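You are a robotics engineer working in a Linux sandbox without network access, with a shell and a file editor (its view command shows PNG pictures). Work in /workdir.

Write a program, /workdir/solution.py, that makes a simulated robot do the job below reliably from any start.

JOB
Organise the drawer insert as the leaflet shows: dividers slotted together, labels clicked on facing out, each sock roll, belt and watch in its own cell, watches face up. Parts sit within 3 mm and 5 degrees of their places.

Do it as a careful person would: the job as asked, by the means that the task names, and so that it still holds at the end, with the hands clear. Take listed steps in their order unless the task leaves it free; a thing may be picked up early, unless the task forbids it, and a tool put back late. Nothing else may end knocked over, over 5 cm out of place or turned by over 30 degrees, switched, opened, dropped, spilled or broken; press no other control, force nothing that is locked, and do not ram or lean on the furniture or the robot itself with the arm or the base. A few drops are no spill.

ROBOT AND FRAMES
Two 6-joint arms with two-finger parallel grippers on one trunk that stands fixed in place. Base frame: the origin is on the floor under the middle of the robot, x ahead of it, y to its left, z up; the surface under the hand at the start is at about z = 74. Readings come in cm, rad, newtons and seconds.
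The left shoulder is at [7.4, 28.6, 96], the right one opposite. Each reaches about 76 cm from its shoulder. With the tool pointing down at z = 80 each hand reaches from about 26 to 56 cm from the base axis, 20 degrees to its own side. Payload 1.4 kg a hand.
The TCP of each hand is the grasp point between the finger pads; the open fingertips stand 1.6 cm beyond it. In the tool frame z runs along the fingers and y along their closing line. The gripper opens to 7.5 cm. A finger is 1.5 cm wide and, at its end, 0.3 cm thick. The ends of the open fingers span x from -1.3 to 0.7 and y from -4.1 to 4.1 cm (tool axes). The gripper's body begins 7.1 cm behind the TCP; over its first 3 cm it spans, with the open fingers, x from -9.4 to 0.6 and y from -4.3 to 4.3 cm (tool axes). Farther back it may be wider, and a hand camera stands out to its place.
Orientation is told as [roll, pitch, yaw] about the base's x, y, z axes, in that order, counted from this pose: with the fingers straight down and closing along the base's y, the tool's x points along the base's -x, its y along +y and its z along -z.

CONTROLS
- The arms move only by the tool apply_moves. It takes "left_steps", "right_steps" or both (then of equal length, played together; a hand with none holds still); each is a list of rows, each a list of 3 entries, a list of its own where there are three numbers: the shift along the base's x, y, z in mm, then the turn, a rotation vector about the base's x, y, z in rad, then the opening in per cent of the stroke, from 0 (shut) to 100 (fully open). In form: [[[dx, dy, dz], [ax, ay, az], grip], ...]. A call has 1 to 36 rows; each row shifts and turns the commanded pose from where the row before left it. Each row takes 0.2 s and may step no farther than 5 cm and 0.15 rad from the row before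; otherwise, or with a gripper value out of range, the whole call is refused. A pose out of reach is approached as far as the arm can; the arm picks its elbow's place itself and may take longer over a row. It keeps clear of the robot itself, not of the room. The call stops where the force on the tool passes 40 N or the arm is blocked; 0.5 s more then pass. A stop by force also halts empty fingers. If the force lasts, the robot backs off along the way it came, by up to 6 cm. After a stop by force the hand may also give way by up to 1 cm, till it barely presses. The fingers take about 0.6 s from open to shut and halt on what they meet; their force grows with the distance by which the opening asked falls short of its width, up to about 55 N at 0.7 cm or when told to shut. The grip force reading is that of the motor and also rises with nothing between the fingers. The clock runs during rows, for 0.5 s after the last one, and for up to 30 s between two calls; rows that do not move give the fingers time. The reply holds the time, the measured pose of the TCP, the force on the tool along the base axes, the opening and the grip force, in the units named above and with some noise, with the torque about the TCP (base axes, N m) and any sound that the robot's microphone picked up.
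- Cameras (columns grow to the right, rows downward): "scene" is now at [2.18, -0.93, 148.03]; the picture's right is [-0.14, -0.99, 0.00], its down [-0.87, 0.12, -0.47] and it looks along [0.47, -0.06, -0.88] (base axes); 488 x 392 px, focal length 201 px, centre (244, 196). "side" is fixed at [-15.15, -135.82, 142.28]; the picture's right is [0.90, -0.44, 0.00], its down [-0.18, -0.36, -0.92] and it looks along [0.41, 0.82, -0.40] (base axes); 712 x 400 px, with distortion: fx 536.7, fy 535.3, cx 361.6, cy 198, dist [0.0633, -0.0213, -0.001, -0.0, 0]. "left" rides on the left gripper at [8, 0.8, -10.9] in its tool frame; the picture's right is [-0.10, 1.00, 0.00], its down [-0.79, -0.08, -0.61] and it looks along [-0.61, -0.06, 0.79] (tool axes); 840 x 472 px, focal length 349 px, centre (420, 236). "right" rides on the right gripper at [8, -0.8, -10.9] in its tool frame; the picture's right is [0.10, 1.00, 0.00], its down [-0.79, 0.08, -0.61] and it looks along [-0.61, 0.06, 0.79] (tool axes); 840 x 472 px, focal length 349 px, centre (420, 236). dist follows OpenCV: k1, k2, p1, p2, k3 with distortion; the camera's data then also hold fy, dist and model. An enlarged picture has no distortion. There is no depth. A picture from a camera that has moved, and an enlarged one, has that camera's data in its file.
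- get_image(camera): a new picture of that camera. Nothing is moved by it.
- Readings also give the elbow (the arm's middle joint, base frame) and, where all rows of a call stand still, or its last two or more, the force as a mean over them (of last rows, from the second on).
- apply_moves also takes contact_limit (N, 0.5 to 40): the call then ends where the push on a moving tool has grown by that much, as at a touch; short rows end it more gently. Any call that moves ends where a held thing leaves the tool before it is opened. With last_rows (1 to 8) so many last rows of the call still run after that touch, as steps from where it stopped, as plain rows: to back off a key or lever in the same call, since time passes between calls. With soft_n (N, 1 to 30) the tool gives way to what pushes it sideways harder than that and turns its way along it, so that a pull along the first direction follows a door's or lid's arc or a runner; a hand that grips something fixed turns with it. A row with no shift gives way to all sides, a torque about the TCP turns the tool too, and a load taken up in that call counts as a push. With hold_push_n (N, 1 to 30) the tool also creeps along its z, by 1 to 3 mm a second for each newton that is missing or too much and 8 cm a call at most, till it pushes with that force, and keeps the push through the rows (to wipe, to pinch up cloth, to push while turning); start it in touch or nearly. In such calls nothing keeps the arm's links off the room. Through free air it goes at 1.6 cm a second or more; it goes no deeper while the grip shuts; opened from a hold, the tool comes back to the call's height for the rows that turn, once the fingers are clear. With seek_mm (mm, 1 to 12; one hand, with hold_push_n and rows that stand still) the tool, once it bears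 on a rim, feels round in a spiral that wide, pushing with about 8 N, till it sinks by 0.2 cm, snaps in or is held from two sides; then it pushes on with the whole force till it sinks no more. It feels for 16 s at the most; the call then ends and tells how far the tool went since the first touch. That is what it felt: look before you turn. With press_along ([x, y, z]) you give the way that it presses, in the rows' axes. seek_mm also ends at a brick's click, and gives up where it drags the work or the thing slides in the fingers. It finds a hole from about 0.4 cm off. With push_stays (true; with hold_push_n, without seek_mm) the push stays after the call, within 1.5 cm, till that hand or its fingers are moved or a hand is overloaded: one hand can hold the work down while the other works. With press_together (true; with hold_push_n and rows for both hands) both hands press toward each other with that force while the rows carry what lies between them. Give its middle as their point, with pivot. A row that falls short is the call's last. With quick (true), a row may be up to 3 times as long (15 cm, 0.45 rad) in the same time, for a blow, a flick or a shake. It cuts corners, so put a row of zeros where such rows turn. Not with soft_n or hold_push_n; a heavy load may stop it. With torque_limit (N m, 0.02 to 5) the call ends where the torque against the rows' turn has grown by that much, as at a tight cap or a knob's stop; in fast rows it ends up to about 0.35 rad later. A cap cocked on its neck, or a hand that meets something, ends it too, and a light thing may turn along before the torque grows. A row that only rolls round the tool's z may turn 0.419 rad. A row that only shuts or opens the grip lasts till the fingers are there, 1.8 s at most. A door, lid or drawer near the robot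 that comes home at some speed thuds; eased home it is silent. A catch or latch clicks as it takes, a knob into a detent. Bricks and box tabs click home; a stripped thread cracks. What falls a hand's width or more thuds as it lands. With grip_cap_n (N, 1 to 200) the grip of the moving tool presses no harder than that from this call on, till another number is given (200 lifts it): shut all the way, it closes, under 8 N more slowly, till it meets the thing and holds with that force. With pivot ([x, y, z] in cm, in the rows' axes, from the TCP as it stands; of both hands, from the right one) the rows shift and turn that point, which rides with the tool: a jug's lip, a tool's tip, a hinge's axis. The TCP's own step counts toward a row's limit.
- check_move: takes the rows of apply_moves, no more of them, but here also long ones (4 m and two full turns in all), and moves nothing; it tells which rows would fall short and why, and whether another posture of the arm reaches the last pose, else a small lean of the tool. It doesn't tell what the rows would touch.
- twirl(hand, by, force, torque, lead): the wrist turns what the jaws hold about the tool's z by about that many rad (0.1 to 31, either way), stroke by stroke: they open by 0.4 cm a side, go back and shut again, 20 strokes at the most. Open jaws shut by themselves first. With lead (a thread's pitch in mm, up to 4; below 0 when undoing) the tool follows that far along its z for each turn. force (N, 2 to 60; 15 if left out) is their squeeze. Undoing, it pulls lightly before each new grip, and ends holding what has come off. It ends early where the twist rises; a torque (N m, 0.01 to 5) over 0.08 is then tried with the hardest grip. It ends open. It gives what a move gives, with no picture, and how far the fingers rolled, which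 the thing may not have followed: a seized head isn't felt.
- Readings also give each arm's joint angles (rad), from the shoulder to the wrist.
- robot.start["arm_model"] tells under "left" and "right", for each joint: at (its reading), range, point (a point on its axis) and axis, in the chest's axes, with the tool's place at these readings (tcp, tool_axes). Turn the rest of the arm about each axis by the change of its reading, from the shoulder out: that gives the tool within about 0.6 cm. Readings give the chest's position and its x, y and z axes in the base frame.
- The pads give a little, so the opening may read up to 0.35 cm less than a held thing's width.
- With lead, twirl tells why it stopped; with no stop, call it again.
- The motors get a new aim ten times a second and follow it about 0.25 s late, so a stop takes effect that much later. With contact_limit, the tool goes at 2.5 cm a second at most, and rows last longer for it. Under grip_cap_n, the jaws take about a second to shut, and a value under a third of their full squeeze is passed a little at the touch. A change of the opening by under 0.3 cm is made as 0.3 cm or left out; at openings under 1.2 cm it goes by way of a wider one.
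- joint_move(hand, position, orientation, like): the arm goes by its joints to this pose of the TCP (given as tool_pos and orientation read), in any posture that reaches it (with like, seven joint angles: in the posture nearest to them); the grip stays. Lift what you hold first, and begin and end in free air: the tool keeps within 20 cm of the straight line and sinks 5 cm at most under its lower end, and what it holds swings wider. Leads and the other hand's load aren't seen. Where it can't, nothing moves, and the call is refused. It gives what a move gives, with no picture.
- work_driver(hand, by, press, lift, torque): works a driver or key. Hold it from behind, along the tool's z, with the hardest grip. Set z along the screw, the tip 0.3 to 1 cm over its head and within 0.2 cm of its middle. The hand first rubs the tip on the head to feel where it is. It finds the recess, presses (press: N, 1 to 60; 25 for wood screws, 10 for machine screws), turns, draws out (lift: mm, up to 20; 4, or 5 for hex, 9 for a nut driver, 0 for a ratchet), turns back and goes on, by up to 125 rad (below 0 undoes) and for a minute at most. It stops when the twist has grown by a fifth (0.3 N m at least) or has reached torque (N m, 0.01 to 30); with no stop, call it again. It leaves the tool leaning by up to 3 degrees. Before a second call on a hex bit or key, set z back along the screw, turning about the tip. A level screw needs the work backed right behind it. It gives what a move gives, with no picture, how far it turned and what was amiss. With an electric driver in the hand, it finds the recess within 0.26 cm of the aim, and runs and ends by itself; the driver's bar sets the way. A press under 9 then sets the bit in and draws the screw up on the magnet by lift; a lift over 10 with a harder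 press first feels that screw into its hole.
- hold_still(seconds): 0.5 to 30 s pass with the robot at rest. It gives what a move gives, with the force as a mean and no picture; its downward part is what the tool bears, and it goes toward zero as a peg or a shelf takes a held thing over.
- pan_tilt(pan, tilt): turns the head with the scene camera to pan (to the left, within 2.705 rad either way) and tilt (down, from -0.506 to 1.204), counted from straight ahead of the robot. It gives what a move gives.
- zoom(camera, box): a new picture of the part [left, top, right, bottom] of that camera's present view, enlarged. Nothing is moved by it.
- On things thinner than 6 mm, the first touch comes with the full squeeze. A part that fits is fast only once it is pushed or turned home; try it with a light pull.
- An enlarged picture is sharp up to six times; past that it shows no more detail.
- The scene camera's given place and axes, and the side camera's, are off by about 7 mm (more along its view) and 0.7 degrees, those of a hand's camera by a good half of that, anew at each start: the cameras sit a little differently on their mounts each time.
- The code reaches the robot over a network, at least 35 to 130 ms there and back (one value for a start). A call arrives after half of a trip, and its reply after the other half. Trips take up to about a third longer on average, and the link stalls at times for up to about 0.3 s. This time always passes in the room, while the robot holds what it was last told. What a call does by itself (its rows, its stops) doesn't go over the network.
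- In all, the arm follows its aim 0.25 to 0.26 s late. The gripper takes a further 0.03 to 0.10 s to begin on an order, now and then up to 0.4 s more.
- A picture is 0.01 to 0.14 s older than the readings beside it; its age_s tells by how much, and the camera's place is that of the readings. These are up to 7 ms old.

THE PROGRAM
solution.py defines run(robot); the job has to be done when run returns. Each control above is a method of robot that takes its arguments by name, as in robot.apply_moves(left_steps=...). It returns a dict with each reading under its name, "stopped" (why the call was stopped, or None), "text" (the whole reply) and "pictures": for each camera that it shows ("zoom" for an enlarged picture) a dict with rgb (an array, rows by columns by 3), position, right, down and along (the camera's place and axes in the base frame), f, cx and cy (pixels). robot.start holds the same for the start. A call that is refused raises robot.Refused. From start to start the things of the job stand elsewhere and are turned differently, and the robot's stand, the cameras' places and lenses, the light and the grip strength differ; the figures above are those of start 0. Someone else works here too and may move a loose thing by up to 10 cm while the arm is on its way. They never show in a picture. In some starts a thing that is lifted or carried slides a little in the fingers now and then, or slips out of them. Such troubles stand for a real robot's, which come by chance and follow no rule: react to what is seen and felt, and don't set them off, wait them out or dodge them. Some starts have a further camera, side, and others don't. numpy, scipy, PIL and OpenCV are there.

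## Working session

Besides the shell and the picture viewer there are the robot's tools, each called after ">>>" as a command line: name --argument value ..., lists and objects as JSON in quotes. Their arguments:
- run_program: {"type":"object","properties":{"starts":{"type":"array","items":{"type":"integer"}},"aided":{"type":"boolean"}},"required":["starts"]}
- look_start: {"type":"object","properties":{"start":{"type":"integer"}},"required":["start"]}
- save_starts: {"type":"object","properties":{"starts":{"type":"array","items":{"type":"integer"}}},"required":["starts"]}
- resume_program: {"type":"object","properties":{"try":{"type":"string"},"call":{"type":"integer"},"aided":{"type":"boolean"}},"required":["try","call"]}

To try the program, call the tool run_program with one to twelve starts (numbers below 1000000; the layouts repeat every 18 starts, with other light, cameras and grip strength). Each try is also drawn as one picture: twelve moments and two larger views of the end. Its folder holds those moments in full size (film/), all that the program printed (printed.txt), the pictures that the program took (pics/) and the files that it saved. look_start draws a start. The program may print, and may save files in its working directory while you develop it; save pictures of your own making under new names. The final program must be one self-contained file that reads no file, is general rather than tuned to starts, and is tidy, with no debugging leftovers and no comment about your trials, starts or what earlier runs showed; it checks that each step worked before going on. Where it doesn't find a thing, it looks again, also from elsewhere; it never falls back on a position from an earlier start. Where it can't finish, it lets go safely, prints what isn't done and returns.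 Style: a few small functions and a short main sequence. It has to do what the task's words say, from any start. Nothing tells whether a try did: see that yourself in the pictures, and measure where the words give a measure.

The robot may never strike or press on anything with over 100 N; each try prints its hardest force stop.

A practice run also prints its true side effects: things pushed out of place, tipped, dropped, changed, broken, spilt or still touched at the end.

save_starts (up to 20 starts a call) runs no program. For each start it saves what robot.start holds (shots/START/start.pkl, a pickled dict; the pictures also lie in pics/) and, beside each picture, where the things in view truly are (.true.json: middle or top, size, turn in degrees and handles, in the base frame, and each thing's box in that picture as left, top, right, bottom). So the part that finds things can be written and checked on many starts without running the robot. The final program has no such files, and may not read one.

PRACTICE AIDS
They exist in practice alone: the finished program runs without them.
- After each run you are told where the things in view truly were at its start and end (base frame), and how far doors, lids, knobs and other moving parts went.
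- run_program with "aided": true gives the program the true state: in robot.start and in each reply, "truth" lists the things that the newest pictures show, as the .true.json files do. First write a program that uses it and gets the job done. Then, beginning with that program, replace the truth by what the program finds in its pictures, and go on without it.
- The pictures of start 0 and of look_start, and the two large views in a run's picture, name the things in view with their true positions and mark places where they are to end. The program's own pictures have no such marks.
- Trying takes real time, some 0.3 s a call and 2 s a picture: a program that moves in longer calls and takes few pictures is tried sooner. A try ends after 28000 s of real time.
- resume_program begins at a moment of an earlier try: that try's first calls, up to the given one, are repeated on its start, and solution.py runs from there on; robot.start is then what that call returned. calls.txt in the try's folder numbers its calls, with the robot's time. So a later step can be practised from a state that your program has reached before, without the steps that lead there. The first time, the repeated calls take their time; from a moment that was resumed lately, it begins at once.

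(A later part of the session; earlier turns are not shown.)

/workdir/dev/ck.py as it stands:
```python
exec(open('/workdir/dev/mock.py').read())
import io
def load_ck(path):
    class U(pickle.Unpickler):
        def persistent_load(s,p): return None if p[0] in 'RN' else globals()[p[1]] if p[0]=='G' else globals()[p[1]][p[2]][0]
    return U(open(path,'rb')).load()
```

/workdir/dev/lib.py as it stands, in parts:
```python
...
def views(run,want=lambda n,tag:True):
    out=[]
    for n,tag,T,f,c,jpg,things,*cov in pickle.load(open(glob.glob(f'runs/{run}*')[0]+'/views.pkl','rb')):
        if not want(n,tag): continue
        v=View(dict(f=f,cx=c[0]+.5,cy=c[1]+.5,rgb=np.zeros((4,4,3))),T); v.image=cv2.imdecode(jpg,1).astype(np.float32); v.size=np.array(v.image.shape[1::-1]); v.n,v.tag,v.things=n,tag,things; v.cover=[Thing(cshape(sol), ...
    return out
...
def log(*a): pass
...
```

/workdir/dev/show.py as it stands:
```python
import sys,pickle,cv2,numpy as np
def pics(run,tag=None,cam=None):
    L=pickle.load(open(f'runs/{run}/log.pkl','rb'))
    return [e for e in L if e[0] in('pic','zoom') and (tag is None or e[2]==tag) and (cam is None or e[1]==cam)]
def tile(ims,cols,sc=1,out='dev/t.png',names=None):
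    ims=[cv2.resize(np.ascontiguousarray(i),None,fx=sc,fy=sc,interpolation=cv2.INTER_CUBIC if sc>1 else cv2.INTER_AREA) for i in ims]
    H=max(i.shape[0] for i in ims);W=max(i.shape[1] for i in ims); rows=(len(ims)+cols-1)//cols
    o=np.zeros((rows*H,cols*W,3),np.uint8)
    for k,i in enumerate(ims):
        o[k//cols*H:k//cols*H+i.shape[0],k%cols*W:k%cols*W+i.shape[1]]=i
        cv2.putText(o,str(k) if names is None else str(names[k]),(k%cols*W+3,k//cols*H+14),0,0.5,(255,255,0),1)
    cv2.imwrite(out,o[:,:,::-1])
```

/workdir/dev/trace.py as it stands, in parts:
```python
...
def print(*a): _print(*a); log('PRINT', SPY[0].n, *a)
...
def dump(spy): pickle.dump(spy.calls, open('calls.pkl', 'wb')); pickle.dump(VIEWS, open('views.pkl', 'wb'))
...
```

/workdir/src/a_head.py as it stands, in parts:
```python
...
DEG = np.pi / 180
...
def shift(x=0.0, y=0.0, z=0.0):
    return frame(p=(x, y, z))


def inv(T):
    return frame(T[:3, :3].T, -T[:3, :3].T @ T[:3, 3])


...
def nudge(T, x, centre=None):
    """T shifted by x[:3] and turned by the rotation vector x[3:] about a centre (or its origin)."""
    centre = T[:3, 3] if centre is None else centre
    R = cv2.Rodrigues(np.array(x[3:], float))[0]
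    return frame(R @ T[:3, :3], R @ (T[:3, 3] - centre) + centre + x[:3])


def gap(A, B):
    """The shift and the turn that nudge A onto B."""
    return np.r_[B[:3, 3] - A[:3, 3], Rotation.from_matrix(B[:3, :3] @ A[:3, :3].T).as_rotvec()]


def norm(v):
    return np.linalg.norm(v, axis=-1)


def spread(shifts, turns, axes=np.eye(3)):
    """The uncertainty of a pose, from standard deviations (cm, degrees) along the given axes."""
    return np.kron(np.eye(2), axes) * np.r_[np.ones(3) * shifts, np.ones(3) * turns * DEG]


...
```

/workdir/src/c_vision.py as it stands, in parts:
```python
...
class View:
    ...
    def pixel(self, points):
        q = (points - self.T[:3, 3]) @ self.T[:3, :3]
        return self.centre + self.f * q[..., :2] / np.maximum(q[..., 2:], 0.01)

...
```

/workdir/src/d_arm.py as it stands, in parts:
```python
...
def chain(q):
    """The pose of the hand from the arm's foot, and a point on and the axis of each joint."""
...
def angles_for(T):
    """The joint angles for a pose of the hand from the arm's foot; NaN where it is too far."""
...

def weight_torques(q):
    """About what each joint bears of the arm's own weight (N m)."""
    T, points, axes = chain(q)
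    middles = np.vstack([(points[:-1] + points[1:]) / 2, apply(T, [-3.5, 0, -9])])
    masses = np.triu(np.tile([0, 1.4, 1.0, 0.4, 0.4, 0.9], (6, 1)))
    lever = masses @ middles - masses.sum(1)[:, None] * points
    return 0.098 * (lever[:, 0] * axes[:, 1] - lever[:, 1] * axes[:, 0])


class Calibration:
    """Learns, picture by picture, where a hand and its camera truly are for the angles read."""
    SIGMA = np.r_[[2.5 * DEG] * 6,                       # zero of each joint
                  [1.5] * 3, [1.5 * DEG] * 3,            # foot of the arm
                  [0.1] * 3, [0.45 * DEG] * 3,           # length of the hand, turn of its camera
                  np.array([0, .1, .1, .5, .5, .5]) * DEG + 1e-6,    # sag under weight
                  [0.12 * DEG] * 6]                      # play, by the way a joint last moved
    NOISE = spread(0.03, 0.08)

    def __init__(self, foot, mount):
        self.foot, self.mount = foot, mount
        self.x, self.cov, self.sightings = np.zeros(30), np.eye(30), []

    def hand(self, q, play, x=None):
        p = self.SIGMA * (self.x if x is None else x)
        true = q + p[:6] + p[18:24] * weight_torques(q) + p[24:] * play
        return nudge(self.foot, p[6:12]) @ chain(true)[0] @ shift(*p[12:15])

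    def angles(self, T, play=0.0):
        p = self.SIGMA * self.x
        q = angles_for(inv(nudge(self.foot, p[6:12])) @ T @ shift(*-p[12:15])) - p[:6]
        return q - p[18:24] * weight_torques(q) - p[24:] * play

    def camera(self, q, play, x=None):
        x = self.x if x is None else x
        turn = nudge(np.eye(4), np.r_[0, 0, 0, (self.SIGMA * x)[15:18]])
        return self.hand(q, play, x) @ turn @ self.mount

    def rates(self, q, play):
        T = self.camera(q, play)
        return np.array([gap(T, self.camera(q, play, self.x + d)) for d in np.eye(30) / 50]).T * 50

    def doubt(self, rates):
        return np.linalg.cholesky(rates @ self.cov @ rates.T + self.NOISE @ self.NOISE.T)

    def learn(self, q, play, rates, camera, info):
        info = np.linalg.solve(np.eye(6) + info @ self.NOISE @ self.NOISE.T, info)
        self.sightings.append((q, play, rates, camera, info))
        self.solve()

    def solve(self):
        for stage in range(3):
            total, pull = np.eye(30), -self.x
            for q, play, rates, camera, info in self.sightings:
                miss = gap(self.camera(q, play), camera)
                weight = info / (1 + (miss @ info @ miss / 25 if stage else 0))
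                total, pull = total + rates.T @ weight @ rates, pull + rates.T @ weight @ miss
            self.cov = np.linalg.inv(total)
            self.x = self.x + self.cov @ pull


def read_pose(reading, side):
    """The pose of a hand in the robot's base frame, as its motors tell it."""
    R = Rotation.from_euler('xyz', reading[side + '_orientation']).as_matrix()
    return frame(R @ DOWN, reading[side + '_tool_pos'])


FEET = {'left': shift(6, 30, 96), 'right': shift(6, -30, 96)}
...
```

```bash
cd /workdir && cat > dev/k14.py <<'E'
exec(open('/workdir/dev/lib.py').read())
C=pickle.load(open('runs/023_start22/calls.pkl','rb'))
rows=[]
for n,name,kw,r in C:
    if name=='apply_moves' and 'right_steps' in kw:
        q=angles_for(inv(FEET['right'])@read_pose(r,'right')); j=np.array(r['right_joint angles'])
        rows.append((n,q,j))
for n,q,j in rows[::max(1,len(rows)//25)]: print(n,q.round(3),j[[0,1,3,4,5,6]].round(3))
E
python dev/k14.py; python dev/k11.py 023_start22 right const cap capt caps 2>&1 | tail -20
```

```text
3 [-1.28  0.13  1.63  1.4   0.    0.06] [-1.28  0.13  1.63  1.41  1.57 -0.06]
45 [-1.29  0.11  1.62  1.41  0.    0.06] [-1.29  0.11  1.62  1.41  1.57 -0.06]
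483 [-1.28  0.12  1.62  1.42  0.    0.07] [-1.28  0.12  1.62  1.42  1.57 -0.07]
528 [-1.29  0.12  1.62  1.42  0.    0.07] [-1.29  0.12  1.63  1.42  1.57 -0.07]
548 [-0.09  0.18  2.28  0.88  0.71  1.71] [-0.09  0.18  2.28  0.88  0.86 -1.71]
567 [-0.11  0.67  1.34  1.31  0.35 -1.43] [-0.11  0.67  1.34  1.31  1.22  1.43]
584 [-0.07  0.81  0.98  1.2  -0.23 -0.66] [-0.07  0.81  0.98  1.2   1.8   0.66]
601 [-0.12  0.35  1.82  1.24  0.33 -1.14] [-0.12  0.35  1.82  1.24  1.24  1.14]
619 [-1.29  0.12  1.62  1.41 -0.    0.07] [-1.29  0.13  1.62  1.41  1.57 -0.07]
638 [-0.17  0.77  1.3   1.28  0.48  1.79] [-0.17  0.77  1.3   1.28  1.09 -1.79]
652 [0.99 1.05 0.97 0.84 0.26 0.56] [ 0.99  1.05  0.96  0.84  1.31 -0.56]
692 [ 0.88  0.98  0.82  1.12 -0.37 -0.79] [0.88 0.98 0.82 1.12 1.94 0.79]
706 [-0.09  0.45  1.83  1.   -0.36 -1.64] [-0.09  0.45  1.83  1.    1.93  1.63]
720 [0.94 0.93 1.22 0.85 0.18 0.64] [ 0.93  0.93  1.22  0.85  1.39 -0.64]
737 [-0.05  0.91  0.79  1.37 -0.29 -0.94] [-0.05  0.91  0.79  1.37  1.86  0.94]
759 [-0.1   0.41  1.85  1.07  0.56  0.37] [-0.1   0.41  1.85  1.07  1.02 -0.37]
777 [ 0.31  0.88  0.87  1.28 -0.26 -0.78] [0.31 0.88 0.86 1.28 1.83 0.78]
794 [-0.5   0.43  1.63  1.33  0.12 -0.77] [-0.5   0.43  1.63  1.33  1.45  0.78]
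811 [-1.29  0.12  1.62  1.41  0.    0.07] [-1.29  0.12  1.61  1.41  1.57 -0.07]
831 [-0.1   0.21  2.25  0.9   0.72  1.73] [-0.1   0.21  2.25  0.9   0.85 -1.73]
850 [-1.29  0.14  1.6   1.41  0.    0.07] [-1.29  0.14  1.6   1.41  1.57 -0.07]
870 [-0.09  0.08  2.12  1.16  0.72  1.74] [-0.09  0.08  2.12  1.16  0.85 -1.74]
889 [-0.1   0.4   1.87  1.06  0.56  0.37] [-0.1   0.41  1.87  1.06  1.01 -0.37]
907 [ 0.32  0.89  0.86  1.28 -0.26 -0.79] [0.32 0.89 0.86 1.28 1.83 0.79]
924 [-0.49  0.43  1.63  1.33  0.12 -0.78] [-0.49  0.43  1.63  1.33  1.45  0.78]
941 [-1.29  0.14  1.6   1.41  0.    0.07] [-1.29  0.14  1.59  1.41  1.57 -0.07]
const 24 cost 622 zero [ 0.69 -0.89  2.57 -9.8   0.22 -2.26] foot [-2.6  -0.66  0.99] [ 0.11 -1.01  0.25] e [0. 0. 0. 0. 0. 0. 0. 0.] chi med 71.8
     693 209 [ 0.88  0.98  0.82  1.12 -0.37 -0.79] [ 0.45  0.01 -0.15] [-0.35  0.28 -0.07]
     496 202 [ 0.28  0.81  0.98  1.17 -0.17 -0.49] [ 0.53  0.33 -0.43] [-0.81  0.01 -0.53]
     740 179 [ 0.31  0.87  0.87  1.28 -0.25 -0.78] [ 0.67  0.13 -0.35] [-0.37  0.35 -0.23]
cap 24 cost 196 zero [ 0.27  0.33  0.44 -7.87  0.36 -1.78] foot [-2.84 -0.01 -2.37] [-0.01 -1.25  0.1 ] e [-1.13 -0.14  0.62 -1.03  0.    0.    0.    0.  ] chi med 14.2
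     723 49 [0.93 0.85 1.11 1.03 0.18 0.64] [ 0.05 -0.2   0.04] [-0.02 -0.06 -0.15]
     492 44 [-0.53  0.57  1.48  1.23  0.34 -1.53] [ 0.43  0.78 -0.06] [-1.47  1.01  0.05]
     496 39 [ 0.28  0.81  0.98  1.17 -0.17 -0.49] [ 0.17  0.29 -0.22] [-0.53  0.06 -0.49]
capt 24 cost 200 zero [ 0.27  0.35  0.17 -7.61  0.35 -1.78] foot [-2.62  0.03 -2.12] [-0.06 -1.    0.1 ] e [-1.21 -0.16  0.57 -0.76  0.    0.    0.    0.  ] chi med 15.4
     723 55 [0.93 0.85 1.11 1.03 0.18 0.64] [ 0.07 -0.22  0.02] [-0.04 -0.03 -0.14]
     492 46 [-0.53  0.57  1.48  1.23  0.34 -1.53] [ 0.43  0.77 -0.08] [-1.47  1.06  0.05]
     494 38 [-0.07  0.8   0.97  1.2  -0.23 -0.65] [-0.29  0.18 -0.26] [-0.26 -0.73 -0.35]
caps 24 cost 208 zero [ 0.18 -0.24  0.53 -7.58  0.36 -1.82] foot [-2.67 -0.09 -2.65] [-0.06 -1.02  0.24] e [-1.14 -0.15  0.55 -0.9   0.    0.    0.    0.  ] chi med 15.6
     723 64 [0.93 0.85 1.11 1.03 0.18 0.64] [ 0.04 -0.24  0.04] [-0.03 -0.05 -0.14]
     492 44 [-0.53  0.57  1.48  1.23  0.34 -1.53] [ 0.41  0.77 -0.06] [-1.47  1.02  0.04]
     496 38 [ 0.28  0.81  0.98  1.17 -0.17 -0.49] [ 0.16  0.29 -0.22] [-0.54  0.02 -0.49]
```

```bash
cd /workdir && cat > dev/k15.py <<'E'
exec(open('/workdir/dev/ck.py').read())
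import glob
D={}
for d in sorted(glob.glob('runs/023*')):
    P=sorted(glob.glob(d+'/ck_[0-9]*'),key=lambda p:int(p.split('/')[-1].split('_')[1]))
    if not P: continue
    b=load_ck(P[-1])
    for a in b.arms:
        c=a.calibration
        if len(c.sightings)>12: D[d[10:]+a.side[0]]=(c.foot,c.mount,[(s[0],s[1],s[3],s[4]) for s in c.sightings])
        if d.endswith('22') and a.side=='right':
            S=[s for s in pickle.load(open('dev/S_023_start22_right.pkl','rb')) if s[5]>0.45]
            D['22R']=(c.foot,c.mount,[(s[0],s[1],s[3],s[4]) for s in S])
pickle.dump(D,open('dev/sight23.pkl','wb')); print({k:len(v[2]) for k,v in D.items()})
E
python dev/k15.py; cp -r src src_w6
```

```text
{'tart21l': 54, 'tart21r': 255, 'tart22l': 64, 'tart22r': 107, '22R': 24, 'tart29l': 77, 'tart29r': 252, 'tart33l': 431, 'tart33r': 26}
```

```bash
cd /workdir && python - <<'E'
import re
s=open('src/d_arm.py').read()
a=s.index('class Calibration:'); b=s.index('def read_pose')
new='''class Calibration:
    """Learns, picture by picture, where a hand and its camera truly are for the angles read."""
    SIGMA = np.r_[np.array([1, 1, 1, 4, 3, 4]) * DEG,    # zero of each joint
                  [1.0] * 3, [1.5 * DEG] * 3,            # foot of the arm
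                  [0.1] * 3, [0.45 * DEG] * 3,           # length of the hand, turn of its camera
                  np.array([0, .1, .1, .5, .5, .5]) * DEG + 1e-6,    # sag under weight
                  [0.12 * DEG] * 6,                      # play, by the way a joint last moved
                  [0.4] * 3, 0.25]                       # trim of the readings, and its limit
    NOISE = spread(0.03, 0.08)

    def __init__(self, foot, mount):
        self.foot, self.mount = foot, mount
        self.x, self.cov, self.sightings = np.zeros(34), np.eye(34), []

    def offset(self, q, play, p):
        """The true angles less those read, which are trimmed to place the hand well in a usual posture."""
        T, points, axes = chain(q)
        trim = 0.85 * (USUAL_HAND - chain(USUAL + p[:6])[0])[:3, 3] + p[30:33]
        turns = np.linalg.solve(np.c_[np.cross(axes, T[:3, 3] - points), axes].T, np.r_[trim, 0, 0, 0])
        turns /= max(1, abs(turns).max() / 0.11 / np.exp(p[33]))
        return p[:6] + p[18:24] * weight_torques(T, points, axes) + p[24:30] * play + turns

    def hand(self, q, play, x=None):
        p = self.SIGMA * (self.x if x is None else x)
        return nudge(self.foot, p[6:12]) @ chain(q + self.offset(q, play, p))[0] @ shift(*p[12:15])

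    def angles(self, T, play=0.0, rounds=4):
        p = self.SIGMA * self.x
        q = true = angles_for(inv(nudge(self.foot, p[6:12])) @ T @ shift(*-p[12:15]))
        for _ in range(0 if np.isnan(true).any() else rounds):
            q = true - self.offset(q, play, p)
        return q

    def camera(self, q, play, x=None):
        x = self.x if x is None else x
        turn = nudge(np.eye(4), np.r_[0, 0, 0, (self.SIGMA * x)[15:18]])
        return self.hand(q, play, x) @ turn @ self.mount

    def rates(self, q, play):
        T = self.camera(q, play)
        return np.array([gap(T, self.camera(q, play, self.x + d)) for d in np.eye(34) / 50]).T * 50

    def doubt(self, rates):
        return np.linalg.cholesky(rates @ self.cov @ rates.T + 4 * self.NOISE @ self.NOISE.T)

    def learn(self, q, play, rates, camera, info):
        info = np.linalg.solve(np.eye(6) + info @ self.NOISE @ self.NOISE.T, info)
        self.sightings = [s for s in self.sightings if abs(s[0] - q).max() > 0.03][-80:]
        self.sightings.append((q, play, rates, camera, info))
        self.solve()

    def solve(self):
        """Fits the sightings, giving most weight to those near the last one."""
        for stage in range(3):
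            total, pull = np.eye(34), -self.x
            for q, play, rates, camera, info in self.sightings:
                miss = gap(self.camera(q, play), camera)
                weight = info / (1 + (miss @ info @ miss / 25 if stage else 0))
                weight /= 1 + (norm(q - self.sightings[-1][0]) / LOCAL) ** 2
                total, pull = total + rates.T @ weight @ rates, pull + rates.T @ weight @ miss
            self.cov = np.linalg.inv(total)
            self.x = self.x + self.cov @ pull

    def renew(self):
        """Fits all sightings afresh, about what has been learnt so far."""
        self.sightings = [(q, play, self.rates(q, play), *rest) for q, play, _, *rest in self.sightings]
        self.solve()


'''
s=s[:a]+new+s[b:]
s=s.replace('''def weight_torques(q):
    """About what each joint bears of the arm's own weight (N m)."""
    T, points, axes = chain(q)
''','''def weight_torques(T, points, axes):
    """About what each joint bears of the arm's own weight (N m)."""
''')
s=s.replace('''class Calibration:''','''USUAL = np.array([0, 0.5, 1.4, np.pi - 1.9, 0, 0])
USUAL_HAND = chain(USUAL)[0]
LOCAL = 1.0


class Calibration:''')
open('src/d_arm.py','w').write(s)
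E
cat > dev/k16.py <<'E'
exec(open('/workdir/dev/lib.py').read())
old=dict(globals()); exec(open('src_w6/d_arm.py').read(),old)
D=pickle.load(open('dev/sight23.pkl','rb'))
def replay(C,foot,mount,S,new):
    c=C(foot,mount); errs=[]; seen=[]
    for k,(q,play,cam,info) in enumerate(S):
        if any(abs(q-p).max()<0.03 for p in seen): continue
        seen.append(q)
        if len(seen)>45: break
        rates=c.rates(q,play); m=gap(c.camera(q,play),cam); d=c.doubt(rates)
        e=norm(gap(c.camera(q,play)@inv(mount),cam@inv(mount))[:3])
        if len(seen)>8: errs.append((e,norm(np.linalg.solve(d,m))))
        if new: c.sightings.append((q,play,rates,cam,info)); c.solve()
        else: c.sightings.append((q,play,rates,cam,info)); c.solve()
        if new and len(seen) in (4,8,16): c.renew()
    e=np.array(errs); p=c.SIGMA*c.x
    return 'med %.2f p90 %.2f max %.2f z %.1f'%(np.median(e[:,0]),np.percentile(e[:,0],90),e[:,0].max(),e[:,1].max()), p
for k,(foot,mount,S) in D.items():
    print(k,'old',replay(old['Calibration'],foot,mount,S,0)[0],end=' | ')
    for LOCAL in (0.4,1.0,99):
        r,p=replay(Calibration,foot,mount,S,1); print(r,end=' | ')
    print((p[:6]/DEG).round(1),p[6:9].round(1),p[30:].round(1))
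E
python dev/k16.py
```

```text
tart21l old med 0.06 p90 0.12 max 0.24 z 6.9 | med 0.06 p90 0.11 max 0.56 z 4.3 | med 0.05 p90 0.10 max 0.56 z 6.0 | med 0.05 p90 0.10 max 0.48 z 4.8 | [ 0.9  0.3 -0.2  4.4 -2.2 -8.2] [ 0.7  0.5 -0.7] [-0.1 -0.5 -0.6  0.7]
tart21r old med 0.07 p90 0.12 max 0.17 z 5.4 | med 0.08 p90 0.17 max 0.24 z 2.1 | med 0.08 p90 0.12 max 0.17 z 2.7 | med 0.07 p90 0.11 max 0.15 z 3.1 | [ 0.5  0.3  0.3  1.4 -1.  -5.7] [ 0.5  0.4 -0.8] [-0.2 -0.2 -0.4  0. ]
tart22l old med 0.04 p90 0.12 max 0.15 z 3.7 | med 0.06 p90 0.11 max 0.15 z 2.1 | med 0.05 p90 0.11 max 0.15 z 2.3 | med 0.05 p90 0.12 max 0.15 z 2.3 | [-0.4  0.5  0.5  1.7  2.2 -1. ] [-0.5  0.1 -0.8] [-0.1  0.1  0.1  0.1]
tart22r old med 0.30 p90 0.43 max 0.60 z 9.6 | med 0.28 p90 1.28 max 1.40 z 4.9 | med 0.29 p90 0.53 max 1.32 z 4.7 | med 0.25 p90 0.60 max 0.91 z 5.0 | [ 2.3  0.2  1.4 -8.   0.4 -1.5] [-1.   2.6 -0.7] [ 0.5 -1.1  0.2  1. ]
22R old med 0.36 p90 0.88 max 1.12 z 26.2 | med 0.20 p90 0.65 max 0.74 z 11.3 | med 0.19 p90 0.53 max 0.69 z 12.3 | med 0.21 p90 0.47 max 0.50 z 13.6 | [-0.   0.3  1.9 -9.3  0.4 -1.9] [-1.3 -0.2  0. ] [ 0.1  0.   0.4 -0.5]
tart29l old med 0.06 p90 0.10 max 0.13 z 3.3 | med 0.06 p90 0.10 max 0.17 z 2.2 | med 0.06 p90 0.10 max 0.16 z 2.3 | med 0.07 p90 0.30 max 1.23 z 6.5 | [-0.8 -1.8 -0.9 -1.1 -3.4 -2.8] [-0.7 -0.7  0.5] [-1.2  0.9 -0.7 -0.7]
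tart29r old med 0.06 p90 0.11 max 0.27 z 6.1 | med 0.09 p90 0.16 max 0.28 z 2.7 | med 0.07 p90 0.11 max 0.28 z 3.5 | med 0.07 p90 0.14 max 0.27 z 3.7 | [ 1.5  0.8 -0.7 -0.7 -1.8 -0.2] [0.  0.7 0.1] [-0.4 -0.3 -0.4  0.1]
tart33l old med 0.06 p90 0.09 max 0.12 z 3.0 | med 0.06 p90 0.09 max 0.12 z 1.6 | med 0.05 p90 0.08 max 0.13 z 1.7 | med 0.05 p90 0.09 max 0.12 z 1.7 | [-0.   0.1  0.1  0.4  1.3 -1.3] [ 0.  -0.  -0.5] [ 0.4  0.1 -0.1  0. ]Traceback (most recent call last):
  File "/workdir/dev/k16.py", line 19, in <module>
    print(k,'old',replay(old['Calibration'],foot,mount,S,0)[0],end=' | ')
                  ~~~~~~^^^^^^^^^^^^^^^^^^^^^^^^^^^^^^^^^^^
  File "/workdir/dev/k16.py", line 17, in replay
    return 'med %.2f p90 %.2f max %.2f z %.1f'%(np.median(e[:,0]),np.percentile(e[:,0],90),e[:,0].max(),e[:,1].max()), p
                                                          ~^^^^^
IndexError: too many indices for array: array is 1-dimensional, but 2 were indexed
```

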